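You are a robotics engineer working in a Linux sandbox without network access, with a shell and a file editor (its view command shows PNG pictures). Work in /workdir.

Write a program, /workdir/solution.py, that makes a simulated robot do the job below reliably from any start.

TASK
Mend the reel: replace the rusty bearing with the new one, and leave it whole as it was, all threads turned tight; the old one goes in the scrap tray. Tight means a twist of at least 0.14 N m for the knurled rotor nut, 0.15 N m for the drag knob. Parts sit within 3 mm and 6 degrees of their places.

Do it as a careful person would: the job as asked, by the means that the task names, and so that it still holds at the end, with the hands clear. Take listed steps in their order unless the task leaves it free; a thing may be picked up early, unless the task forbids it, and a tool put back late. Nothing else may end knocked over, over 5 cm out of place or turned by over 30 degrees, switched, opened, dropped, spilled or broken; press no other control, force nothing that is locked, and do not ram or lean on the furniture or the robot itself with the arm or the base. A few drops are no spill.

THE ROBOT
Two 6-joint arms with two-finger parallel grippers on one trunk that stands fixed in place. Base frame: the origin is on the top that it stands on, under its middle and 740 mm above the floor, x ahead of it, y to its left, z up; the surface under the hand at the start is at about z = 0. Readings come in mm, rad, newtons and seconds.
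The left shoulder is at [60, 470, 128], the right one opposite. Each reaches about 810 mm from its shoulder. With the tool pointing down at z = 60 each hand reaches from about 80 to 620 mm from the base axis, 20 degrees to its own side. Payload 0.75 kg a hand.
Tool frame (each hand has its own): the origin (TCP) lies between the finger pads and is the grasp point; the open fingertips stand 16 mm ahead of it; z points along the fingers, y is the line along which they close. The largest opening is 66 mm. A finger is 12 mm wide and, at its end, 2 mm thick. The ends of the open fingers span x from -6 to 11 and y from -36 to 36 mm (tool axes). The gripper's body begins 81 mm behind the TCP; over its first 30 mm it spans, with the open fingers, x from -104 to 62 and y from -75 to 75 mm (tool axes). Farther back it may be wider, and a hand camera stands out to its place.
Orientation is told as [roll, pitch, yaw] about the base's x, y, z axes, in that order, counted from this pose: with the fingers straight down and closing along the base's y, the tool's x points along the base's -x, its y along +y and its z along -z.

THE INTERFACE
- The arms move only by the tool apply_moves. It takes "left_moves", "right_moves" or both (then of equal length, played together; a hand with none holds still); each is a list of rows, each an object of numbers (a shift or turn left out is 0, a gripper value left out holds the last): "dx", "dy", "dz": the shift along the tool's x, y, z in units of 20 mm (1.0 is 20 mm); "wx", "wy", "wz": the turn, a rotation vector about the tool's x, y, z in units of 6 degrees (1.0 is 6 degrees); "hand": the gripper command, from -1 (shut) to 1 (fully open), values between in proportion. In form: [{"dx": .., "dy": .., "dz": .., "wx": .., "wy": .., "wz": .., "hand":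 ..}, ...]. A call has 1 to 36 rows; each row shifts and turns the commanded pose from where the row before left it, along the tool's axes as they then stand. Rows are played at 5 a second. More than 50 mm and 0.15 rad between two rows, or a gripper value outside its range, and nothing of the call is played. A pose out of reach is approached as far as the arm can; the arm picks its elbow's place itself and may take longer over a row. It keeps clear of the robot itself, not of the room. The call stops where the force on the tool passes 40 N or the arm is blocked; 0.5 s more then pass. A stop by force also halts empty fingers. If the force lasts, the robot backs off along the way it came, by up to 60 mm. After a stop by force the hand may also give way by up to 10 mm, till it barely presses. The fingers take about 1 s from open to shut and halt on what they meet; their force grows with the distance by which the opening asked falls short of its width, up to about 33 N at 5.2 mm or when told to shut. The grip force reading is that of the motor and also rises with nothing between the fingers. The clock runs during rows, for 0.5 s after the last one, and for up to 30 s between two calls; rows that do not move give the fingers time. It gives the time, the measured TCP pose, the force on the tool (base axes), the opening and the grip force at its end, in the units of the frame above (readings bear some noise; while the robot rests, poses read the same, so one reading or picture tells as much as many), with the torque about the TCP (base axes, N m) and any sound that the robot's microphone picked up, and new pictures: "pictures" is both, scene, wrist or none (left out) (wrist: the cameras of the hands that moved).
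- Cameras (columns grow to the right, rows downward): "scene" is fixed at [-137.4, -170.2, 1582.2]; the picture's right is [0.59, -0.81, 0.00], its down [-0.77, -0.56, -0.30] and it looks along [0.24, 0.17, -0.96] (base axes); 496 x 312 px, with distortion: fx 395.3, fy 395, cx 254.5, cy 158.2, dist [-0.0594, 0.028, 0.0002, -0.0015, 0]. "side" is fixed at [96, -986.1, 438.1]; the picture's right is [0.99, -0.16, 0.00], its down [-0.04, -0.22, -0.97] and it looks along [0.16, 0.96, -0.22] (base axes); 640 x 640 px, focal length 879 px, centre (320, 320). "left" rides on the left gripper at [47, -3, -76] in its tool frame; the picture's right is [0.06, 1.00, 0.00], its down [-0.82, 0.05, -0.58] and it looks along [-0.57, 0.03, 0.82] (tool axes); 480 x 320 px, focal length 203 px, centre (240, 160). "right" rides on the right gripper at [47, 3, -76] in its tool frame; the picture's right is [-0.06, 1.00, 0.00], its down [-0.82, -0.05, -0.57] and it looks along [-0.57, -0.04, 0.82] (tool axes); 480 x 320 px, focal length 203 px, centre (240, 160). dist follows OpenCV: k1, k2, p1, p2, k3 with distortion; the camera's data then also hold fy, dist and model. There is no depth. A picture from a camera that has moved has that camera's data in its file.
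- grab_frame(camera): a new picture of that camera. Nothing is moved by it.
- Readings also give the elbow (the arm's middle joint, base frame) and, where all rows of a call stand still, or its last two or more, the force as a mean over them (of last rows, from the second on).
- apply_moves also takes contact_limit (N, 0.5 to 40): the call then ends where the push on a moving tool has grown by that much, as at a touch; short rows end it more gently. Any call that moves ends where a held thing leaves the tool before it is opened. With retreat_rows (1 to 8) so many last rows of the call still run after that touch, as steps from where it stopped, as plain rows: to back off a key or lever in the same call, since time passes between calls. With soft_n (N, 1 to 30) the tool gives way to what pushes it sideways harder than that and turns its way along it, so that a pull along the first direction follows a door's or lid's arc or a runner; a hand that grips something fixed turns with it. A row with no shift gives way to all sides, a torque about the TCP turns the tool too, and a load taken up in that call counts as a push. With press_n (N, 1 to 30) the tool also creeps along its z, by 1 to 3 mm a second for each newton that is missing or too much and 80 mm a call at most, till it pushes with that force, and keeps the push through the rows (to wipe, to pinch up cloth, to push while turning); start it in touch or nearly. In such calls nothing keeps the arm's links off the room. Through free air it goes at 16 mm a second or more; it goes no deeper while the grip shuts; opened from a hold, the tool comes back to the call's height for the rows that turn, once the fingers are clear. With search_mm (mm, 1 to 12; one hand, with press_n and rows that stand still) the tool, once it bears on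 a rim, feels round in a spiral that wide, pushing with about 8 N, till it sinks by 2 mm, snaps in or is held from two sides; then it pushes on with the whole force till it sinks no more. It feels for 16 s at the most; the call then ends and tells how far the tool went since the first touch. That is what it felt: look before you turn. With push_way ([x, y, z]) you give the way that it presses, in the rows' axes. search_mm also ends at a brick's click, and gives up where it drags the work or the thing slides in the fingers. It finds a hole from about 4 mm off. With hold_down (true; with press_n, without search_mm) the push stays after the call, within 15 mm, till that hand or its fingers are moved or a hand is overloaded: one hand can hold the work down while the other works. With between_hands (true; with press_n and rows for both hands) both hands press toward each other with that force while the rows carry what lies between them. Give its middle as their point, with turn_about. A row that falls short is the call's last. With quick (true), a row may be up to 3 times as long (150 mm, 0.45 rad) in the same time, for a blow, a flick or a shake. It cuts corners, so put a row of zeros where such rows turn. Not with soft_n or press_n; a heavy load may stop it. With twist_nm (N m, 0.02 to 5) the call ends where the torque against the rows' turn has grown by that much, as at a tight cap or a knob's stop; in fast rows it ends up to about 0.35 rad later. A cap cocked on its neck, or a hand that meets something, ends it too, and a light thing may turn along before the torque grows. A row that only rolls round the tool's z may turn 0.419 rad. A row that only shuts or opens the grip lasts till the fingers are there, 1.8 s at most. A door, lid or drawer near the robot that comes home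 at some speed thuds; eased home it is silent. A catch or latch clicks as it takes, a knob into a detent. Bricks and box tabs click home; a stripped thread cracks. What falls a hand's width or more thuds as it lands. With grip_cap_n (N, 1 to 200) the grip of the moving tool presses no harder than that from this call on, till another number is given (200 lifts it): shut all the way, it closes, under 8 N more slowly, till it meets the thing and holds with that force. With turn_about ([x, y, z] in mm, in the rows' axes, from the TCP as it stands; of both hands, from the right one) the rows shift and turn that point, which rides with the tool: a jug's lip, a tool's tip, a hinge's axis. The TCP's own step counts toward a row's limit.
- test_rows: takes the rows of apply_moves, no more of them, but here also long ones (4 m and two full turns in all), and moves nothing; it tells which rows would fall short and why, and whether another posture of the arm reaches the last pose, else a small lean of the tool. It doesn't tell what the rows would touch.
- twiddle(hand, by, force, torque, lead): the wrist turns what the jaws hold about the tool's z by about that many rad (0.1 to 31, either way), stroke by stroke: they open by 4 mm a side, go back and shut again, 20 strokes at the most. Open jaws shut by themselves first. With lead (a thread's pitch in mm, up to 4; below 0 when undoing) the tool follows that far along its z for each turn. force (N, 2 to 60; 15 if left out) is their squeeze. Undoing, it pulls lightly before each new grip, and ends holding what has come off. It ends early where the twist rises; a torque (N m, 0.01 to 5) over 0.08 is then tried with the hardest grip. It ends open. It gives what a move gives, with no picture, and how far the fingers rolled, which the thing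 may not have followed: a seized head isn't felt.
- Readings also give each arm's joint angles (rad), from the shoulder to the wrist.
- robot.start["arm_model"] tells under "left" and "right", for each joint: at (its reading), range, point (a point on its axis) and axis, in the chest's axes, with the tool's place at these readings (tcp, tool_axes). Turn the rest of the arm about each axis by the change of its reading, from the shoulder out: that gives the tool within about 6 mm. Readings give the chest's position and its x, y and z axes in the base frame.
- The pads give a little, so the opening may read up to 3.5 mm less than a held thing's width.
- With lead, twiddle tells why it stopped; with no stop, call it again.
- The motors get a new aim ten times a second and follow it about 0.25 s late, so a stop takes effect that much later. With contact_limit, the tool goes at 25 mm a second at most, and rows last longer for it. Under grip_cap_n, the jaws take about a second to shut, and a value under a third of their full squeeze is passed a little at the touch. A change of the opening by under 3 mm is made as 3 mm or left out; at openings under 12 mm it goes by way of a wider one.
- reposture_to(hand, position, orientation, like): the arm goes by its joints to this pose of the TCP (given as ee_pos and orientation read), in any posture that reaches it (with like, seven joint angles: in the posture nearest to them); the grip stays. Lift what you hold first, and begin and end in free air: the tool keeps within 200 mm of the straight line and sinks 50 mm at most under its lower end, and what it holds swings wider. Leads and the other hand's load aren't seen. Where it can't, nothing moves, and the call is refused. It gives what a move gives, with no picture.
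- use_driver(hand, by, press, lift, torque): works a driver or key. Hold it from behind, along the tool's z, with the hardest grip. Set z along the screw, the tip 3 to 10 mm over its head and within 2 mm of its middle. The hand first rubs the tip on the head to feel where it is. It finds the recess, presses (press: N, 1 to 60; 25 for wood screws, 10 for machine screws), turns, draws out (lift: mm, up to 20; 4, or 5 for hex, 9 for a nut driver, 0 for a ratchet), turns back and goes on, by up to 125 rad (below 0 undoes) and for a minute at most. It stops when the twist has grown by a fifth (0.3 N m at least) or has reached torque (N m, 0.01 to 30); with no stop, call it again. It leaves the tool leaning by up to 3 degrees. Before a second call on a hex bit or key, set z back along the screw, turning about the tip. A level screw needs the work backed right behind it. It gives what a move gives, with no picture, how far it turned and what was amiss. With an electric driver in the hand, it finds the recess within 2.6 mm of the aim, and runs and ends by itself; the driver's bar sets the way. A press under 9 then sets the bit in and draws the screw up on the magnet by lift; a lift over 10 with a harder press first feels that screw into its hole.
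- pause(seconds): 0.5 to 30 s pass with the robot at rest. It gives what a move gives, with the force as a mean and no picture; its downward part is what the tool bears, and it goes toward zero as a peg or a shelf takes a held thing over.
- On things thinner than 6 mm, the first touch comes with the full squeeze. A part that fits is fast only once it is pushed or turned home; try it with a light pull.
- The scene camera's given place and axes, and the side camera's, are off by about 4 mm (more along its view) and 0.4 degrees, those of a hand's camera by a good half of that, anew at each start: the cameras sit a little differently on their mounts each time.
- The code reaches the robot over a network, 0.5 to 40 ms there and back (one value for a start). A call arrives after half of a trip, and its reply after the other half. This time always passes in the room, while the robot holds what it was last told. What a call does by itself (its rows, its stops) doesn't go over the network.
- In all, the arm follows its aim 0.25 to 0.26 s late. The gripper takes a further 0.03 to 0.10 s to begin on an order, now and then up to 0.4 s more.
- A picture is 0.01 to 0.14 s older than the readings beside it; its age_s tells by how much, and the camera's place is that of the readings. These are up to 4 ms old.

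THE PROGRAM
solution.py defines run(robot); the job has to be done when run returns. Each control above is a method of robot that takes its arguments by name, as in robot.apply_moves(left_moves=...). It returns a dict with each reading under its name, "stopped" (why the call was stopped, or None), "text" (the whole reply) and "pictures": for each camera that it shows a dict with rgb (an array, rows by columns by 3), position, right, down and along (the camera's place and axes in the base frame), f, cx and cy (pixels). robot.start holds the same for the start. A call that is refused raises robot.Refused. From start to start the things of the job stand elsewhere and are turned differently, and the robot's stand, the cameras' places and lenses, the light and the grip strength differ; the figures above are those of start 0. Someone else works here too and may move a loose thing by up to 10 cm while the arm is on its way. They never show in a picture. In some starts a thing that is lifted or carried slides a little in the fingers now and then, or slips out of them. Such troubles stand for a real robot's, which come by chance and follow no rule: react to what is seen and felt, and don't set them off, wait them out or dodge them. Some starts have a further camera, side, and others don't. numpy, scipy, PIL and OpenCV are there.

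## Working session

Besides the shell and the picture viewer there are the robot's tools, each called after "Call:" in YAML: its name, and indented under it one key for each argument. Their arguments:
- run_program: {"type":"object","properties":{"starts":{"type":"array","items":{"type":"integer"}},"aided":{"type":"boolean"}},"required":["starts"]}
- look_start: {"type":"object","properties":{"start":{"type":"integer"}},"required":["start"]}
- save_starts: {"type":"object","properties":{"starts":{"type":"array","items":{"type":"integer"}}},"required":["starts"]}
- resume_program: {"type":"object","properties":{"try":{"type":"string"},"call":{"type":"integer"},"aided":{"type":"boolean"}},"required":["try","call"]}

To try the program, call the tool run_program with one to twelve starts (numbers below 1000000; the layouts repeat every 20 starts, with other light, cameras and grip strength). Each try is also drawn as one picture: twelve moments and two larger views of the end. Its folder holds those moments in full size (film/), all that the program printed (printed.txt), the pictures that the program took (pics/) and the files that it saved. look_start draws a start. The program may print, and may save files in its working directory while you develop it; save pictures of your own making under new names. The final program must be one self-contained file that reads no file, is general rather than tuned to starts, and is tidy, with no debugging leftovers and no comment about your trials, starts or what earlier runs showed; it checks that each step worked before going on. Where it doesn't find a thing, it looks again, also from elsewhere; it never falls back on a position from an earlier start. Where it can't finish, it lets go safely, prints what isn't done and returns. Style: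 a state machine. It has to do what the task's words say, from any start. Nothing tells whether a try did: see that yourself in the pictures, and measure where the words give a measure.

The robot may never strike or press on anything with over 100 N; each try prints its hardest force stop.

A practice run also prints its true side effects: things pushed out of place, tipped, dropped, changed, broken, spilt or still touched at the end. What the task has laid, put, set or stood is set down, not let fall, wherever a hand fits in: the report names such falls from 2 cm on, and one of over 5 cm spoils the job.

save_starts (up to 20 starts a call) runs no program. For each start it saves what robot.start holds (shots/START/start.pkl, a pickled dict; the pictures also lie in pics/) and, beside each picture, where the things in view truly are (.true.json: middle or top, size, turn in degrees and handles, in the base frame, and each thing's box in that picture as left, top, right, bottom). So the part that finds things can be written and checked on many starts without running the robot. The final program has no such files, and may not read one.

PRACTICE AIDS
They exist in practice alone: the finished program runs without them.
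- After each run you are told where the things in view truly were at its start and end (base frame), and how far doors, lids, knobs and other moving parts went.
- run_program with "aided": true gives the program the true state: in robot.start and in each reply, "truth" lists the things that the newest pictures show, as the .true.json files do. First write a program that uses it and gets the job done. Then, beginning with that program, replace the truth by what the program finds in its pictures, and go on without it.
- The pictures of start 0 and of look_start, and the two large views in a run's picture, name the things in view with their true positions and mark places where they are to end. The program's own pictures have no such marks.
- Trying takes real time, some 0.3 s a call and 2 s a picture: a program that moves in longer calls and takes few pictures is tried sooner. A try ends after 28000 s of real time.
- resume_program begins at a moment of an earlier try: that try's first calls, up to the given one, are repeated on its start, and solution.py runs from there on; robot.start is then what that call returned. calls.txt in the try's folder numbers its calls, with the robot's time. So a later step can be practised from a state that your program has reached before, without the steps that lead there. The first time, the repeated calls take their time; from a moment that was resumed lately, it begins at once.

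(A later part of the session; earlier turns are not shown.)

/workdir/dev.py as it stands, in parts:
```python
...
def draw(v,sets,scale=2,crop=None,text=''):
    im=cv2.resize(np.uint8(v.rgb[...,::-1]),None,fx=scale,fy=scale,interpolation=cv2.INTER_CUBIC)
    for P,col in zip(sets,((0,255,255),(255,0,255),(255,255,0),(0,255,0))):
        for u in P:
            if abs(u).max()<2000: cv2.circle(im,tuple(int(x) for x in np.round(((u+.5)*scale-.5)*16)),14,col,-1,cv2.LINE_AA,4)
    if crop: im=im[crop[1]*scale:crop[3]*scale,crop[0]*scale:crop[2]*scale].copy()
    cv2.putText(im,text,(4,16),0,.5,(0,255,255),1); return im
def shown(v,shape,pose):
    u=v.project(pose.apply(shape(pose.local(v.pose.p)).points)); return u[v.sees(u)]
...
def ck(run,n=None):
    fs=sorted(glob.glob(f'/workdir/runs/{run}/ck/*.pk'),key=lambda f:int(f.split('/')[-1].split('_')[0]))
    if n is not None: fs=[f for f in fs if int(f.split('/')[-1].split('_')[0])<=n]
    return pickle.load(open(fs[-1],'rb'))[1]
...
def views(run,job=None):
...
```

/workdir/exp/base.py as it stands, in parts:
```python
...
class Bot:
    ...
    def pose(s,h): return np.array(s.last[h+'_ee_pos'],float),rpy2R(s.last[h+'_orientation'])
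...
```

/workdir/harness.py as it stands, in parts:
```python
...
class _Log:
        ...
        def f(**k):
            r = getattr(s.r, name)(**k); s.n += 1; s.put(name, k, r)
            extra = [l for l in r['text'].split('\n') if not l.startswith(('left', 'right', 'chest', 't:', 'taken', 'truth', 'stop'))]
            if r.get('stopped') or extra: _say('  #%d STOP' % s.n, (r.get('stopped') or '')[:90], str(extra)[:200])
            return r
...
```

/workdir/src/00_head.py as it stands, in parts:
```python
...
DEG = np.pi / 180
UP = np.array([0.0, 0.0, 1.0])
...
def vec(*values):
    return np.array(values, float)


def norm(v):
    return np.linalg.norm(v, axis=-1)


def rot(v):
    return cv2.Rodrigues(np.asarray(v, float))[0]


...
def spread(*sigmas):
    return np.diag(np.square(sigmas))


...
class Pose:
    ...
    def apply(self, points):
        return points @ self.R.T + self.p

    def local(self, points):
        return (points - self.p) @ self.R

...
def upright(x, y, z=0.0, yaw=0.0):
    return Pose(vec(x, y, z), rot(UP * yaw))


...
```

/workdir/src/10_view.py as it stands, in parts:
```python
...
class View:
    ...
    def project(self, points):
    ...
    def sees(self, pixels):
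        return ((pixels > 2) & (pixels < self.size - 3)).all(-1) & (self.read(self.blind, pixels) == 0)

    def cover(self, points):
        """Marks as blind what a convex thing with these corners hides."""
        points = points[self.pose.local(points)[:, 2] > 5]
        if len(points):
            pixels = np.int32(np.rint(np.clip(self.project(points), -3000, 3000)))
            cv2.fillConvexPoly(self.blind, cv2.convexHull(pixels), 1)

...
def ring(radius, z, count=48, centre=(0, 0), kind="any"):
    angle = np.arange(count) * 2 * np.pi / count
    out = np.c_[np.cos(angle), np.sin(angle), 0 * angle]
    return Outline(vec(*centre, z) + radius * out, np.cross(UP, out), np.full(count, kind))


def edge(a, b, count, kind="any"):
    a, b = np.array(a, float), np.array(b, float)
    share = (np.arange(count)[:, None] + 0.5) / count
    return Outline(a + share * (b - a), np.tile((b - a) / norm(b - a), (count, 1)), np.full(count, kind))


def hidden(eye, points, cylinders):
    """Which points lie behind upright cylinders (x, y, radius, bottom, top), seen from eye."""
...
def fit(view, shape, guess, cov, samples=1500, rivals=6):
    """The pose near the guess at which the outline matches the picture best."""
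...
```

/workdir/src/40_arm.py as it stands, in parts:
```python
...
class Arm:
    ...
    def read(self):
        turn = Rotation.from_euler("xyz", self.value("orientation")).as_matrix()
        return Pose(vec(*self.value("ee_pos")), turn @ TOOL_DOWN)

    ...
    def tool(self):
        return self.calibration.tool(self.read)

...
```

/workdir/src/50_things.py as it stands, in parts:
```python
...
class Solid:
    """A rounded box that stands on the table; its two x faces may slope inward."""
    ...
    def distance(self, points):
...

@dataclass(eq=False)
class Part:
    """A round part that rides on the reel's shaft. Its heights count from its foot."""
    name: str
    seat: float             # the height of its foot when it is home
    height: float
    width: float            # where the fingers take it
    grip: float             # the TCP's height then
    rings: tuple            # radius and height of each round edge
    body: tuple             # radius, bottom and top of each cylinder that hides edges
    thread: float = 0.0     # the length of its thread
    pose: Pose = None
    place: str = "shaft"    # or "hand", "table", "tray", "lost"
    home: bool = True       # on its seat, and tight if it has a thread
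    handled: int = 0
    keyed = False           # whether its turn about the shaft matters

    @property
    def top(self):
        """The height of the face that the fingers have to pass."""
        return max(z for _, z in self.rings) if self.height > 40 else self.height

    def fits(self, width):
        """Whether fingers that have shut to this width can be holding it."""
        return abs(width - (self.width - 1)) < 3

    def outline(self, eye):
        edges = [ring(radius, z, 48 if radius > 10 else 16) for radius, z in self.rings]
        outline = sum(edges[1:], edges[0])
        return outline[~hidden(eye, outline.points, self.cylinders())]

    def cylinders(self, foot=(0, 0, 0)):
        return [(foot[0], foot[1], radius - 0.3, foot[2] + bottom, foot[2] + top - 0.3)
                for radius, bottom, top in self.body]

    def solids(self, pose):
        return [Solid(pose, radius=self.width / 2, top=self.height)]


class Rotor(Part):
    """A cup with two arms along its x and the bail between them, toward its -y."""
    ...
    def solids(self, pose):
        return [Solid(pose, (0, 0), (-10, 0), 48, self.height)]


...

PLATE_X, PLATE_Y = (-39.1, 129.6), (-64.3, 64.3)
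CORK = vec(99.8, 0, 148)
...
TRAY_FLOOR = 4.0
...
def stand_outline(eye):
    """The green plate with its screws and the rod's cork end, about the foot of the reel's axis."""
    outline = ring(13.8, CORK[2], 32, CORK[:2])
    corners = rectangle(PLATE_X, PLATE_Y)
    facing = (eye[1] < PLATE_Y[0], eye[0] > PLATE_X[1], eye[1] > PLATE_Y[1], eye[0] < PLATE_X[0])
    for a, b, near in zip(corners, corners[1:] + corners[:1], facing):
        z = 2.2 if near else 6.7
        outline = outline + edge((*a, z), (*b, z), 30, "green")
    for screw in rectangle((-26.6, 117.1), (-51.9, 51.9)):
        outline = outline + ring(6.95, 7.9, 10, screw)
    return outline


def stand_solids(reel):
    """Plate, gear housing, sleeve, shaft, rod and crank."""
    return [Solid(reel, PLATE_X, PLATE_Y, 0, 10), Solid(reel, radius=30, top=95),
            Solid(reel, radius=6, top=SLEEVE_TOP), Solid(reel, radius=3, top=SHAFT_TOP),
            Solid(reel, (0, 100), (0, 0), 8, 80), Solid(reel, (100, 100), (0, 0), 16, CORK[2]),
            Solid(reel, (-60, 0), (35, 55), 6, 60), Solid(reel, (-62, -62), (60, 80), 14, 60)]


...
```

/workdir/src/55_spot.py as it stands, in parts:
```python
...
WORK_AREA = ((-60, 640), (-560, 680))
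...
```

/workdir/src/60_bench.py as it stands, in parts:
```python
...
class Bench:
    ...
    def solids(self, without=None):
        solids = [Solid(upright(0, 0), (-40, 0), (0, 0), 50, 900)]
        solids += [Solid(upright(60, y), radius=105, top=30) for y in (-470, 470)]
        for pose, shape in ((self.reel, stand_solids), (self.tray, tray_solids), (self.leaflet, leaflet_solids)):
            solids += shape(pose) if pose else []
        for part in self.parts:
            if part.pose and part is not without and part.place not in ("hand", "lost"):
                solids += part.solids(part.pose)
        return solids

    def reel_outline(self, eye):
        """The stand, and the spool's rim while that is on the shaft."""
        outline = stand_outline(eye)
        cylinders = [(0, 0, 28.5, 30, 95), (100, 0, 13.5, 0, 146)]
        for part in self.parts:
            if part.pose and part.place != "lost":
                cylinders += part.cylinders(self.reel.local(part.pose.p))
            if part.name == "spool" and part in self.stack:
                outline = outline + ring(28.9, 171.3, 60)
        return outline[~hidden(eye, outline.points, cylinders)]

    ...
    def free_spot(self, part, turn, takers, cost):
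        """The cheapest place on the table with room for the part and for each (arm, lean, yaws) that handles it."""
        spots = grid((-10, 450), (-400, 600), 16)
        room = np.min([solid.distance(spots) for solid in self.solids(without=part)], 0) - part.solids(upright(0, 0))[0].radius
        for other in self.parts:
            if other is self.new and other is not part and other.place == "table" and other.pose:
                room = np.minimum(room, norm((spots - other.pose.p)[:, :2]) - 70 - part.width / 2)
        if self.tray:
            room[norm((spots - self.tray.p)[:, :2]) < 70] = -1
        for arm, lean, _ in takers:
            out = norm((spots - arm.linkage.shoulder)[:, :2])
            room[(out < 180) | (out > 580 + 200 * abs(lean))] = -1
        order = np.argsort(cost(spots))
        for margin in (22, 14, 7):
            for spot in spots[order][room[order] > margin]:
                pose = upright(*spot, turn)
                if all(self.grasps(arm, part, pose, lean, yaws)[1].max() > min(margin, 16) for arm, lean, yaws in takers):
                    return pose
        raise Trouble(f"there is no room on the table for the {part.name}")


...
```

View /workdir/v/a.jpg

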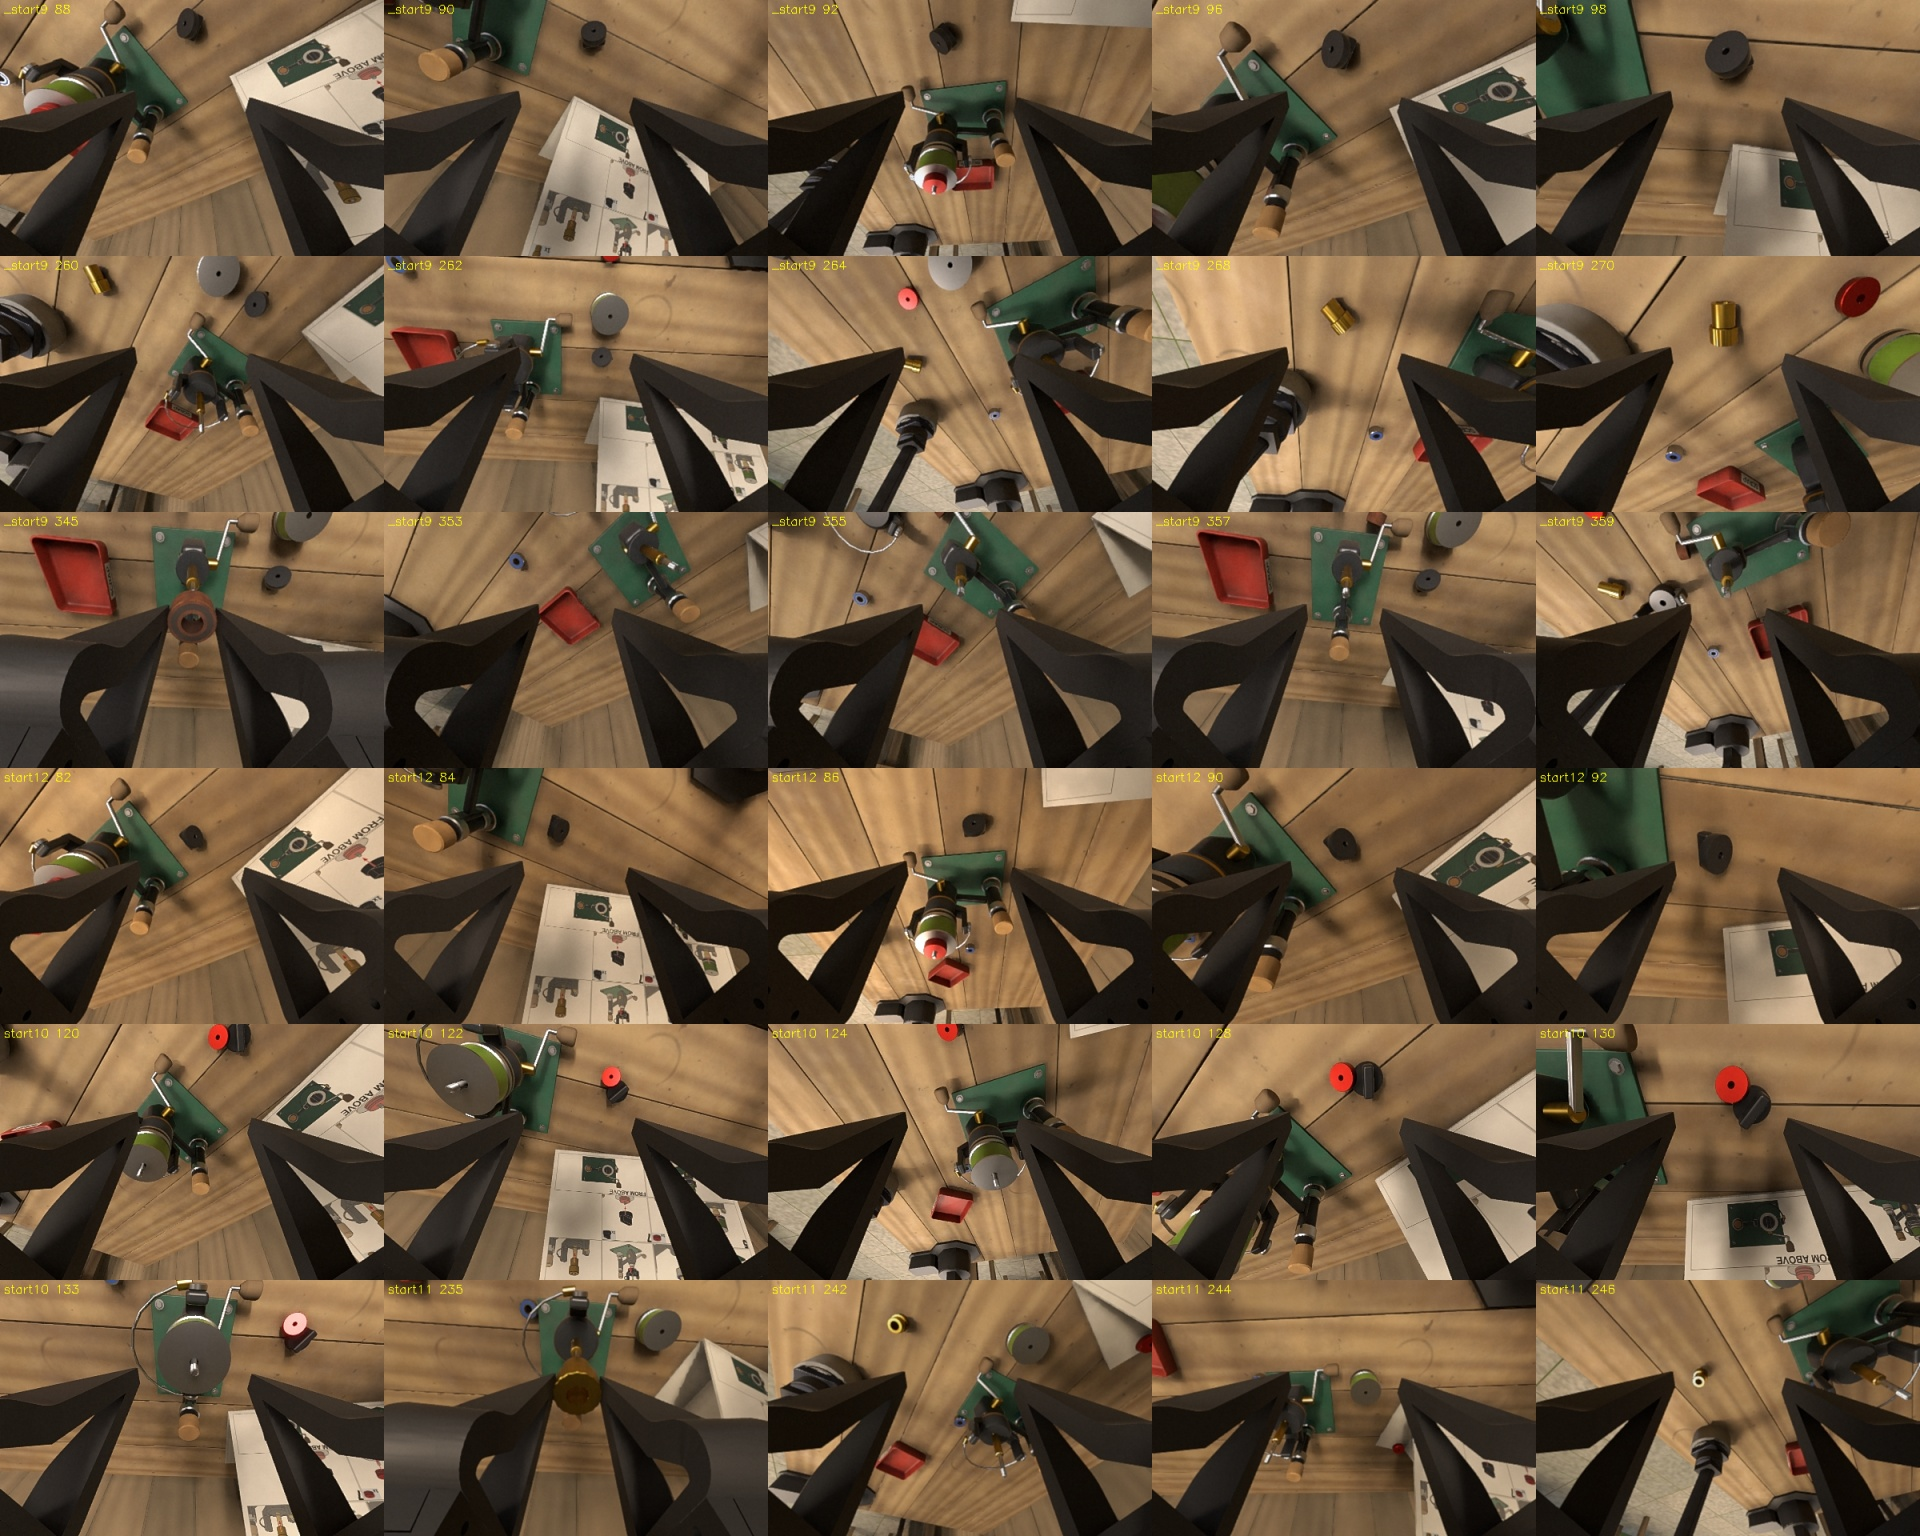

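```bash
cd /workdir; python - <<'E'
s=open('src/50_things.py').read()
a=s.index('@dataclass(eq=False)\nclass Part'); b=s.index('PLATE_X, PLATE_Y =')
s=s[:a]+'''@dataclass(eq=False)
class Part:
    """A round part that rides on the reel's shaft. Its heights count from its foot."""
    name: str
    seat: float             # the height of its foot when it is home
    height: float
    width: float            # where the fingers take it
    grip: float             # the TCP's height then
    rings: tuple            # radius and height of each round edge
    body: tuple             # radius, bottom and top of each cylinder that it is made of
    tilts: tuple            # at which it may come to rest, in degrees; none over 90 if both its ends are alike
    thread: float = 0.0     # the length of its thread
    pose: Pose = None
    place: str = "shaft"    # or "hand", "table", "tray", "lost"
    home: bool = True       # on its seat, and tight if it has a thread
    handled: int = 0        # how often it has been gone for
    keyed = False           # whether its turn about the shaft matters

    @property
    def top(self):
        """The height of the face that the fingers have to pass."""
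        return max(z for _, z in self.rings) if self.height > 40 else self.height

    def fits(self, width):
        """Whether fingers that have shut to this width can be holding it."""
        return self.width - 7 < width < self.width + 2

    def middle(self, pose):
        return pose.apply(UP * self.height / 2)

    def outline(self, eye):
        edges = [ring(radius, z, 48 if radius > 10 else 16) for radius, z in self.rings]
        away = norm(eye[:2])
        for radius, bottom, top in self.body:
            if radius > 10 and away > 0.6 * abs(eye[2] - top) + radius:
                for side in (-1, 1):
                    foot = rot(side * np.arccos(radius / away) * UP) @ vec(*eye[:2], 0) * radius / away
                    edges.append(edge(foot + UP * (bottom + 1), foot + UP * (top - 1), int((top - bottom) / 1.6)))
        outline = sum(edges[1:], edges[0])
        return outline[~hidden(eye, outline.points, self.cylinders())]

    def cylinders(self, foot=(0, 0, 0)):
        return [(foot[0], foot[1], radius - 0.3, foot[2] + bottom + 0.3, foot[2] + top - 0.3)
                for radius, bottom, top in self.body]

    def corners(self):
        return np.vstack([ring(radius, z, 12).points for radius, *ends in self.body for z in ends])

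    def solid(self, pose):
        middle, corners = self.middle(pose), pose.apply(self.corners())
        return Solid(upright(*middle[:2]), radius=norm((corners - middle)[:, :2]).max(), top=corners[:, 2].max())

    def resting(self, axes, point):
        """Its pose with these axes when it rests on the ground at this point."""
        foot = point - axes[:, 2] * self.height / 2
        return Pose(vec(*foot[:2], point[2] - (self.corners() @ axes[2]).min()), axes)

    def doubt(self, pose, shift, turn):
        """The covariance of a resting pose whose place and turn are known so well."""
        if tipped(pose):
            return spread(shift, shift, 2, 4 * DEG, 4 * DEG, turn)
        return spread(shift, shift, 1, 0.5 * DEG, 0.5 * DEG, self.keyed * turn + 1e-3)

    def fit_resting(self, view, point, shift):
        """The best fit among all the ways in which it may rest near this point of the ground."""
        fits = []
        for tilt in self.tilts:
            for yaw in np.arange(0, 360, 30 if self.keyed or tilt % 180 else 360):
                guess = self.resting(rot(UP * yaw * DEG) @ rot([0, tilt * DEG, 0]), point)
                cov = self.doubt(guess, shift, 12 * DEG)
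                fits.append(fit(view, self.outline, guess, cov, 300 if tilt % 180 else 900, 2))
                fits[-1].merit -= 4 * (0 < tilt < 90)
        return max(fits, key=lambda found: found.merit)


class Rotor(Part):
    """A cup with two arms along its x and the bail between them, toward its -y."""

    keyed = True

    def outline(self, eye):
        outline = super().outline(eye)
        for x, y in itertools.product((-1, 1), (-8.3, 8.3)):
            outline = outline + edge((x * 35, y, 58), (x * 42, y, 58), 4)
            if x * eye[0] < 20:
                outline = outline + edge((x * 34, y, 26), (x * 34, y, 56), 10)
        return outline

    def corners(self):
        return self.solid(upright(0, 0)).corners()

    def solid(self, pose):
        return Solid(pose, (0, 0), (-10, 0), 48, self.height)


def tipped(pose):
    """Whether a part's axis is far from plumb."""
    return norm(pose.R[:2, 2]) > 0.12


def heading(pose):
    return np.arctan2(pose.R[1, 0], pose.R[0, 0])


def reel_parts():
    """The parts on the shaft from the bottom up, and the new bearing."""
    bearing = (95, 16, 27.5, 23.5, ((13.9, 0.2), (6.25, 0), (8.36, 0), (13.7, 15.6), (6.25, 16), (8.36, 16)),
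               ((13.9, 0, 16),), (0, 25, 90))
    stack = [
        Part("rusty bearing", *bearing),
        Rotor("rotor", 90, 60, 56, 28, ((23.5, 29.5), (6.17, 29.5), (27.6, 24.3)), ((25, 20, 29), (27, 10, 24)), (0,)),
        Part("rotor nut", 119, 36, 27, 39, ((10.85, 0.4), (6.16, 0), (13.1, 20.4), (13.1, 36), (6.16, 35.9)),
             ((11, 0, 20), (13.4, 20, 36)), (0, 90, 180), thread=6),
        Part("spool", 126, 46, 57.5, 44, ((28.65, 0.6), (28.85, 45.5), (3.43, 46)), ((28.8, 0, 45),), (0, 90, 180)),
        Part("drag pack", 172, 12, 31.5, 19.5, ((15.75, 0.8), (3.45, 0), (15.45, 12), (3.45, 12)), ((15.8, 0, 12),),
             (0, 25, 90)),
        Part("drag knob", 184, 28, 39, 18, ((19.55, 0.6), (3.45, 0), (18.4, 12.8)), ((19.3, 0, 13), (5, 13, 28)),
             (0, 25, 90, 128, 180), thread=6)]
    return stack, Part("new bearing", *bearing, place="table", home=False)


'''+s[b:]
open('src/50_things.py','w').write(s)

s=open('src/55_spot.py').read()
s+='''

# ---------------------------------------------------------------- searching the table for a part

class Chart:
    """A map of the table: how likely a lost part still is at each place."""

    CELL = 2.5

    def __init__(self, last):
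        (x0, x1), (y0, y1) = WORK_AREA
        self.points = np.moveaxis(np.mgrid[x0:x1:self.CELL, y0:y1:self.CELL, 10:11], 0, -1)[:, :, 0]
        self.hope = np.exp(-norm((self.points - last)[..., :2]) / 120) + 0.01

    def near(self, point, radius):
        return norm((self.points - point)[..., :2]) < radius

    def likeliest(self):
        hope = cv2.GaussianBlur(self.hope, (0, 0), 30 / self.CELL) * np.sqrt(self.hope)
        return self.points[np.unravel_index(hope.argmax(), hope.shape)]

    def spots(self, view, size, count=6):
        """The places that differ most from what is round them; the rest of the view counts as searched."""
        pixels = view.project(self.points)
        seen = view.sees(pixels) & (norm(self.points - view.pose.p) < 480)
        self.hope[seen] *= 0.1
        if not seen.any():
            return
        image = np.uint8(cv2.remap(view.rgb, np.float32(pixels), None, cv2.INTER_LINEAR))
        image[~seen] = np.median(image[seen], 0)
        usual = cv2.medianBlur(image, 2 * int(1.2 * size / self.CELL) + 1)
        odd = np.minimum(norm(np.log((image + 10.0) / (usual + 10.0))), 0.8) * seen
        odd = cv2.GaussianBlur(odd, (0, 0), size / self.CELL / 4)
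        for _ in range(count):
            if odd.max() > 0.15:
                point = self.points[np.unravel_index(odd.argmax(), odd.shape)]
                odd[self.near(point, size)] = 0
                yield point
'''
open('src/55_spot.py','w').write(s)

s=open('src/60_bench.py').read()
s=s.replace("solids += part.solids(part.pose)","solids.append(part.solid(part.pose))")
s=s.replace("part.solids(upright(0, 0))[0].radius","part.solid(upright(0, 0)).radius")
s=s.replace('''    def reel_outline(self, eye):''','''    def in_tray(self, point):
        return bool(self.tray) and (abs(self.tray.local(point)[:2]) < (57, 47)).all()

    def ground(self, point):
        """The point of the table, the plate or the tray's floor that lies under this one."""
        on_plate = stand_solids(self.reel)[0].distance(point * [1, 1, 0]) < 0
        return vec(*point[:2], PLATE_TOP if on_plate else TRAY_FLOOR if self.in_tray(point) else 0)

    def mask(self, view):
        """Blinds a view to the tall things and to the parts whose places are known."""
        for solid in self.solids():
            if solid.top > 10 and not self.in_tray(solid.pose.p) or solid.radius > 10:
                view.cover(solid.corners())

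    def reel_outline(self, eye):''')
open('src/60_bench.py','w').write(s)
s=open('src/50_things.py').read()
s=s.replace("PLATE_X, PLATE_Y = (-39.1, 129.6), (-64.3, 64.3)","PLATE_X, PLATE_Y, PLATE_TOP = (-39.1, 129.6), (-64.3, 64.3), 6.7").replace("z = 2.2 if near else 6.7","z = 2.2 if near else PLATE_TOP")
open('src/50_things.py','w').write(s)
E
cat > g3.py <<'E'
from dev import *
ims=[]
cases=(('019_start9',85,100,'drag knob'),('019_start9',257,272,'rotor nut'),('019_start9',350,362,'rusty bearing'),('019_start12',80,95,'drag knob'),('019_start10',118,131,'drag pack'),('019_start11',240,250,'rotor nut'),('019_start9',128,143,'drag pack'),('019_start9',170,185,'spool'),('019_start9',307,322,'rotor'))
sel=[int(x) for x in sys.argv[1:]] or range(len(cases))
for run,lo,hi,name in [cases[i] for i in sel]:
    job=ck(run,lo); b=job.bench; st,new=reel_parts()
    for p in b.parts:
        q=[q for q in st+[new] if q.name==p.name][0]
        for k in ('rings','body','tilts'): setattr(p,k,getattr(q,k))
    part=[p for p in b.parts if p.name==name][0]; part.place='lost'
    for n,a,v,r in views(run,job):
        if not lo<=n<=hi: continue
        t=time.time(); b.mask(v); ch=Chart(a.tool.p); F=[(part.fit_resting(v,b.ground(p),0.2*part.width),p) for p in ch.spots(v,part.width)]
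        F.sort(key=lambda f:-f[0].merit)
        print(run[-7:],n,name,'%.1fs'%(time.time()-t),' | '.join('%s t%.0f s%.2f n%d m%.0f'%(np.int32(part.middle(f.pose)),np.degrees(np.arccos(f.pose.R[2,2])),f.support,f.count,f.merit) for f,p in F[:3]))
        im=draw(v,[shown(v,part.outline,f.pose) for f,p in F[:3]],scale=1,text='%s %d'%(run[-7:],n)); im[v.blind>0]//=2; ims.append(cv2.resize(im,None,fx=.8,fy=.8,interpolation=cv2.INTER_AREA))
while len(ims)%5: ims.append(0*ims[0])
cv2.imwrite('v/a.jpg',np.vstack([np.hstack(ims[i:i+5]) for i in range(0,len(ims),5)]))
E
python g3.py
```

```text
_start9 88 drag knob 3.6s [317 252  14] t128 s0.89 n87 m53 | [420 126  23] t119 s0.64 n65 m23 | [387 117  27] t87 s0.81 n63 m21
_start9 90 drag knob 3.4s [317 252  15] t128 s0.89 n88 m53 | [377  62  22] t120 s0.74 n56 m22 | [418 125  22] t124 s0.57 n58 m20
_start9 92 drag knob 3.7s [317 252  14] t128 s0.91 n91 m53 | [383 -83  17] t99 s0.92 n93 m45 | [395 -56  22] t99 s0.92 n61 m28
_start9 96 drag knob 3.5s [316 252  15] t128 s0.90 n89 m52 | [414 137  21] t128 s0.77 n78 m39 | [320 190  22] t121 s0.65 n66 m17
_start9 98 drag knob 3.7s [316 252  15] t128 s0.90 n87 m48 | [430 234  13] t134 s0.64 n41 m15 | [317 187  16] t120 s0.55 n55 m10
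_start9 260 rotor nut 2.2s [ 74 137  13] t92 s0.88 n140 m74 | [285 -66  17] t86 s0.66 n99 m41 | [  2 -54  14] t86 s0.69 n87 m36
_start9 262 rotor nut 2.2s [322 151  18] t94 s0.63 n67 m33 | [291 -46  12] t94 s0.57 n92 m29 | [267  58  17] t103 s0.66 n75 m27
_start9 264 rotor nut 2.2s [ 91 142  15] t86 s0.66 n106 m48 | [261 173  15] t84 s0.60 n75 m23 | [49 31 12] t93 s0.52 n52 m18
_start9 268 rotor nut 2.3s [ 74 138  14] t88 s0.89 n147 m82 | [ -8 -54  12] t90 s0.67 n93 m43 | [ 291 -122   18] t93 s0.75 n82 m42
_start9 270 rotor nut 2.2s [ 74 138  13] t89 s0.80 n131 m64 | [296 -35  14] t88 s0.57 n95 m36 | [385 -56   6] t99 s0.64 n100 m31
_start9 353 rusty bearing 3.0s [282 -58  16] t102 s0.78 n99 m45 | [ 286 -111   16] t96 s0.64 n81 m29 | [352 169  23] t74 s0.63 n80 m27
_start9 355 rusty bearing 2.9s [389 -52  14] t88 s0.71 n90 m41 | [ 341 -143   11] t44 s0.90 n97 m38 | [ 375 -144   11] t43 s0.79 n100 m36
_start9 357 rusty bearing 3.1s [ 287 -120   10] t97 s0.75 n97 m44 | [ 358 -142   10] t51 s0.80 n101 m30 | [284 -59  18] t89 s0.61 n73 m28
_start9 359 rusty bearing 3.3s [ 284 -126   18] t84 s0.78 n99 m56 | [285 -65  17] t94 s0.77 n96 m50 | [286 -90  17] t88 s0.80 n102 m46
start12 82 drag knob 4.0s [331 247  13] t128 s0.85 n83 m44 | [445 150  14] t123 s0.63 n64 m24 | [395 151  25] t92 s0.65 n66 m22
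start12 84 drag knob 3.8s [330 247  14] t128 s0.83 n83 m46 | [425 149  16] t114 s0.74 n75 m27 | [386 155  22] t125 s0.60 n61 m23
start12 86 drag knob 3.7s [331 247  15] t128 s0.88 n85 m45 | [398 176  28] t78 s0.73 n65 m22 | [386 120  19] t87 s0.82 n40 m18
start12 90 drag knob 3.8s [330 248  14] t128 s0.87 n85 m43 | [366 175  24] t118 s0.80 n80 m31 | [382 166  22] t122 s0.82 n69 m31
start12 92 drag knob 3.9s [329 248  15] t128 s0.87 n84 m47 | [402 322  13] t132 s0.58 n35 m12 | [524 245  21] t31 s0.57 n39 m9
start10 120 drag pack 2.6s [280 260   5] t0 s0.84 n51 m25 | [402 137  22] t86 s0.61 n63 m23 | [308 294  14] t101 s0.70 n54 m19
start10 122 drag pack 2.8s [268 162  15] t94 s0.95 n62 m29 | [396 130  20] t100 s0.71 n67 m28 | [292 290  15] t89 s0.69 n75 m26
start10 124 drag pack 2.7s [ 213 -107   16] t93 s0.77 n80 m28 | [141 -72  15] t98 s0.71 n74 m23 | [416 113  22] t94 s0.62 n65 m19
start10 128 drag pack 2.6s [311 294  14] t98 s0.82 n85 m45 | [280 261  13] t25 s0.98 n59 m31 | [421 124  18] t44 s0.79 n82 m22
start10 130 drag pack 2.6s [280 262  13] t26 s0.98 n57 m28 | [301 288  14] t92 s0.60 n50 m18 | [422 219  11] t37 s0.56 n58 m11
start11 242 rotor nut 2.4s [ 86 163  18] t180 s0.92 n110 m59 | [ 167 -123   14] t89 s0.61 n97 m32 | [268  73  24] t74 s0.63 n74 m28
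start11 244 rotor nut 2.4s [ 227 -135   19] t85 s0.52 n76 m26 | [482 112  13] t90 s0.48 n80 m22 | [179 -98  12] t86 s0.49 n81 m19
start11 246 rotor nut 2.3s [ 86 163  18] t180 s0.94 n113 m63 | [ -9 -57  17] t84 s0.66 n109 m39 | [45 39 13] t89 s0.80 n69 m22
_start9 131 drag pack 2.7s [309 -32  16] t88 s0.81 n62 m33 | [141 239   6] t0 s1.00 n60 m32 | [ 297 -112   17] t38 s0.72 n75 m26
_start9 133 drag pack 2.5s [141 240   5] t0 s0.76 n66 m36 | [417 135  18] t41 s0.94 n89 m35 | [347 163  22] t95 s0.62 n65 m29
_start9 135 drag pack 2.6s [ 15 -45  15] t88 s0.82 n71 m40 | [-21 -63  16] t90 s0.74 n77 m39 | [141 240   6] t0 s0.86 n75 m37
_start9 139 drag pack 2.7s [296 -49  16] t30 s0.86 n90 m44 | [141 240   6] t0 s0.86 n74 m40 | [264  59  18] t40 s0.80 n83 m37
_start9 141 drag pack 2.7s [141 240   6] t0 s0.92 n78 m41 | [344 -49  12] t26 s0.86 n82 m39 | [267  64  18] t36 s0.79 n76 m34
_start9 173 spool 1.9s [227 247  23] t0 s0.94 n77 m33 | [376 147  34] t90 s0.65 n55 m22 | [360 150  33] t95 s0.68 n55 m22
_start9 175 spool 1.7s [227 247  23] t0 s1.00 n74 m37 | [227 247  23] t0 s0.99 n73 m31 | [137 530  26] t97 s1.00 n54 m30
_start9 177 spool 1.7s [227 247  23] t0 s0.94 n79 m42 | [227 247  23] t0 s0.95 n80 m37 | [384 149  34] t92 s0.65 n48 m24
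_start9 181 spool 1.8s [227 247  23] t0 s0.96 n73 m32 | [452 113  33] t89 s0.61 n71 m26 | [353 152  35] t90 s0.63 n49 m21
_start9 183 spool 1.7s [227 247  23] t0 s0.93 n71 m40 | [330 149  34] t92 s0.65 n42 m21 | [427 127  37] t91 s0.53 n66 m18
_start9 310 rotor 3.3s [152  81  30] t0 s0.85 n126 m69 | [ 295 -109   33] t0 s0.39 n66 m4 | [284 -52  33] t0 s0.39 n57 m3
_start9 312 rotor 3.2s [152  80  30] t0 s0.93 n137 m78 | [384  67  36] t0 s0.58 n54 m16 | [381 149  36] t0 s0.52 n48 m6
_start9 314 rotor 3.3s [153  80  30] t0 s0.85 n126 m60 | [-60 -48  30] t0 s0.56 n89 m30 | [315 -13  29] t0 s0.44 n38 m5
_start9 318 rotor 3.1s [152  81  30] t0 s0.76 n127 m56 | [35 28 30] t0 s0.58 n18 m2 | [288 -56  33] t0 s0.36 n48 m0
_start9 320 rotor 3.2s [152  81  29] t0 s0.81 n117 m59 | [ 303 -123   29] t0 s0.39 n60 m4 | [274 -45  33] t0 s0.37 n58 m3
```

```bash
cd /workdir; ls; wc -l src/*.py; cat build.py; cat harness.py
```

```text
a1.py
a2.py
a3.py
a4.py
a5.py
a6.py
build.py
c1.py
c2.py
c3.py
c4.py
c5.py
c6.py
c7.py
d1.py
d2.py
d3.py
d4.py
dev.py
dump.py
exp
f1.py
f2.py
f3.py
g2.py
g3.py
harness.py
kin.py
lg.py
mont.py
old
pics
runs
sheet.py
shots
solution.py
src
start0
t0.py
tr.py
v
vis.py
   82 src/00_head.py
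  214 src/10_view.py
   21 src/20_hand.py
   53 src/30_kin.py
   65 src/35_cal.py
  221 src/40_arm.py
  194 src/50_things.py
  134 src/55_spot.py
  176 src/60_bench.py
  519 src/70_job.py
 1679 total
import glob,sys
s=''.join(open(f).read() for f in sorted(glob.glob('/workdir/src/*.py')))
for a in sys.argv[1:]: s+=open(a).read() if a.endswith('.py') else '\n'+a+'\n'
open('/workdir/solution.py','w').write(s); compile(s,'solution.py','exec'); print(len(s.split('\n')),'lines')


# ================================================================ development harness
import pickle as _pk, sys as _sys, types as _types, os as _os, time as _time, glob as _glob, traceback as _tb
np.set_printoptions(precision=1, suppress=True, linewidth=200)
_RESUME = None; _UNTIL = None; _HOOK = None
_mod = _types.ModuleType('sol'); _sys.modules['sol'] = _mod
for _n, _c in list(globals().items()):
    if isinstance(_c, type) and _c.__module__ == Pose.__module__ and _c is not Pose: _c.__module__ = 'sol'; setattr(_mod, _n, _c)
Pose.__module__ = 'sol'; _mod.Pose = Pose
class _Log:
    def __init__(s, r, n=0):
        s.r = r; s.start = r.start; s.Refused = r.Refused; s.n = n; s.f = open('log.pk', 'wb'); s.truth = {}; s.put('start', {}, r.start)
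    def __reduce__(s): return (int, ())
    def put(s, name, k, r):
        if r.get('pictures'):
            for t in r.get('truth', []): s.truth[t['name']] = dict(t, n=s.n)
        if 'left_ee_pos' in r: s.last = r
        r = dict(r); r['pictures'] = {c: dict(p, rgb=cv2.imencode('.png', p['rgb'])[1]) for c, p in r.get('pictures', {}).items()}
        _pk.dump((s.n, name, k, r), s.f); s.f.flush()
    def __getattr__(s, name):
        def f(**k):
            r = getattr(s.r, name)(**k); s.n += 1; s.put(name, k, r)
            extra = [l for l in r['text'].split('\n') if not l.startswith(('left', 'right', 'chest', 't:', 'taken', 'truth', 'stop'))]
            if r.get('stopped') or extra: _say('  #%d STOP' % s.n, (r.get('stopped') or '')[:90], str(extra)[:200])
            return r
        return f
_det = open('detail.txt', 'w')
def _say(*a): print(*a, file=_det); _det.flush()
def _note(self, *w):
    L = self.robot; a = self.arm
    if len(w) > 1 and isinstance(w[1], Fit):
        name, f, v, shape, d = w
        _say('  #%d %s sup %.2f n %d' % (L.n, name, f.support, f.count), d[:3], d[3:] / DEG, ('held', (a.tool.inverse() @ f.pose).p, round(station_of(f.pose.inverse() @ a.tool, 0)[4] / DEG, 1)) if name.startswith('held') else '')
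        if not hasattr(v, 'im'): v.im = cv2.resize(np.uint8(v.rgb[..., ::-1]), None, fx=2, fy=2, interpolation=cv2.INTER_CUBIC); v.k = 0
        u = v.project(f.pose.apply(shape(f.pose.local(v.pose.p)).points))
        for p in u[v.sees(u)]: cv2.circle(v.im, tuple(int(x) for x in np.round(((p + .5) * 2 - .5) * 16)), 16, (0, 255, 255) if name == 'reel' else (255, 0, 255), -1, cv2.LINE_AA, 4)
        v.k += 1; cv2.putText(v.im, '%d %s %.2f' % (L.n, name, f.support), (6, 26 * v.k), 0, .8, (0, 255, 255), 2); _os.makedirs('o', exist_ok=True); cv2.imwrite('o/%04d.jpg' % L.n, v.im)
    else:
        s = a.station if a else np.zeros(5)
        _say('  #%d' % L.n, *w, '| st', s[:3] - [*self.bench.reel.p[:2], 0] if a else '', s[3:] / DEG, *(('F', np.array(a.value('ft_force')), 'Tz', a.value('ft_torque')[2], 'w', a.width, a.value('finger_force')) if a else ()))
Job.note = _note
_step = Job.step
def _stepped(self, state):
    L = self.robot; _os.makedirs('ck', exist_ok=True)
    for a in self.arms: a.readings = {k: v for k, v in a.readings.items() if k != 'pictures'}
    name = state.__name__; part = self.part.name if self.part else ''
    _pk.dump((name, self), open('ck/%d_%s.pk' % (L.n, name), 'wb'))
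    _say('#%d t=%.0f %s %s' % (L.n, L.last['t'], name, part))
    if _UNTIL and _UNTIL(self, name): return None
    try: return _step(self, state)
    except Exception as e: _say('  #%d TROUBLE' % L.n, e); raise
Job.step = _stepped
_fr = open('fr.pk', 'wb'); _glide = Arm.glide
def _gl(a, *t, **k):
    pl = a.play.learn; W = [None]; s0 = a.station
    def ln(q, w, *r): W[0] = w; pl(q, w, *r)
    a.play.learn = ln
    try: _glide(a, *t, **k)
    finally: del a.play.learn
    q = a.linkage.joints(a.read)
    _pk.dump(dict(n=a.robot.n, side=a.side, t=t[-1], s0=s0, s=a.station, q=q, w=W[0], lag=a.linkage.joints(a.aim) - q, k=k, F=a.value('ft_force')), _fr); _fr.flush()
Arm.glide = _gl
def run(robot):
    try:
        if _RESUME:
            folder, n, *which = _RESUME; L = _Log(robot, n)
            name, job = _pk.load(open(sorted(_glob.glob('/workdir/runs/%s/ck/%d_%s.pk' % (folder, n, which[0] if which else '*')), key=_os.path.getmtime)[0], 'rb'))
            job.robot = L
            for a in job.arms: a.robot = L
            if _HOOK: return _HOOK(job)
            job.run(getattr(job, name))
        else:
            L = _Log(robot); job = Job(L); job.run()
    except Exception:
        _say(_tb.format_exc()); print(_tb.format_exc()[-700:])
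    print('calls', L.n, 't', L.last['t'])
```

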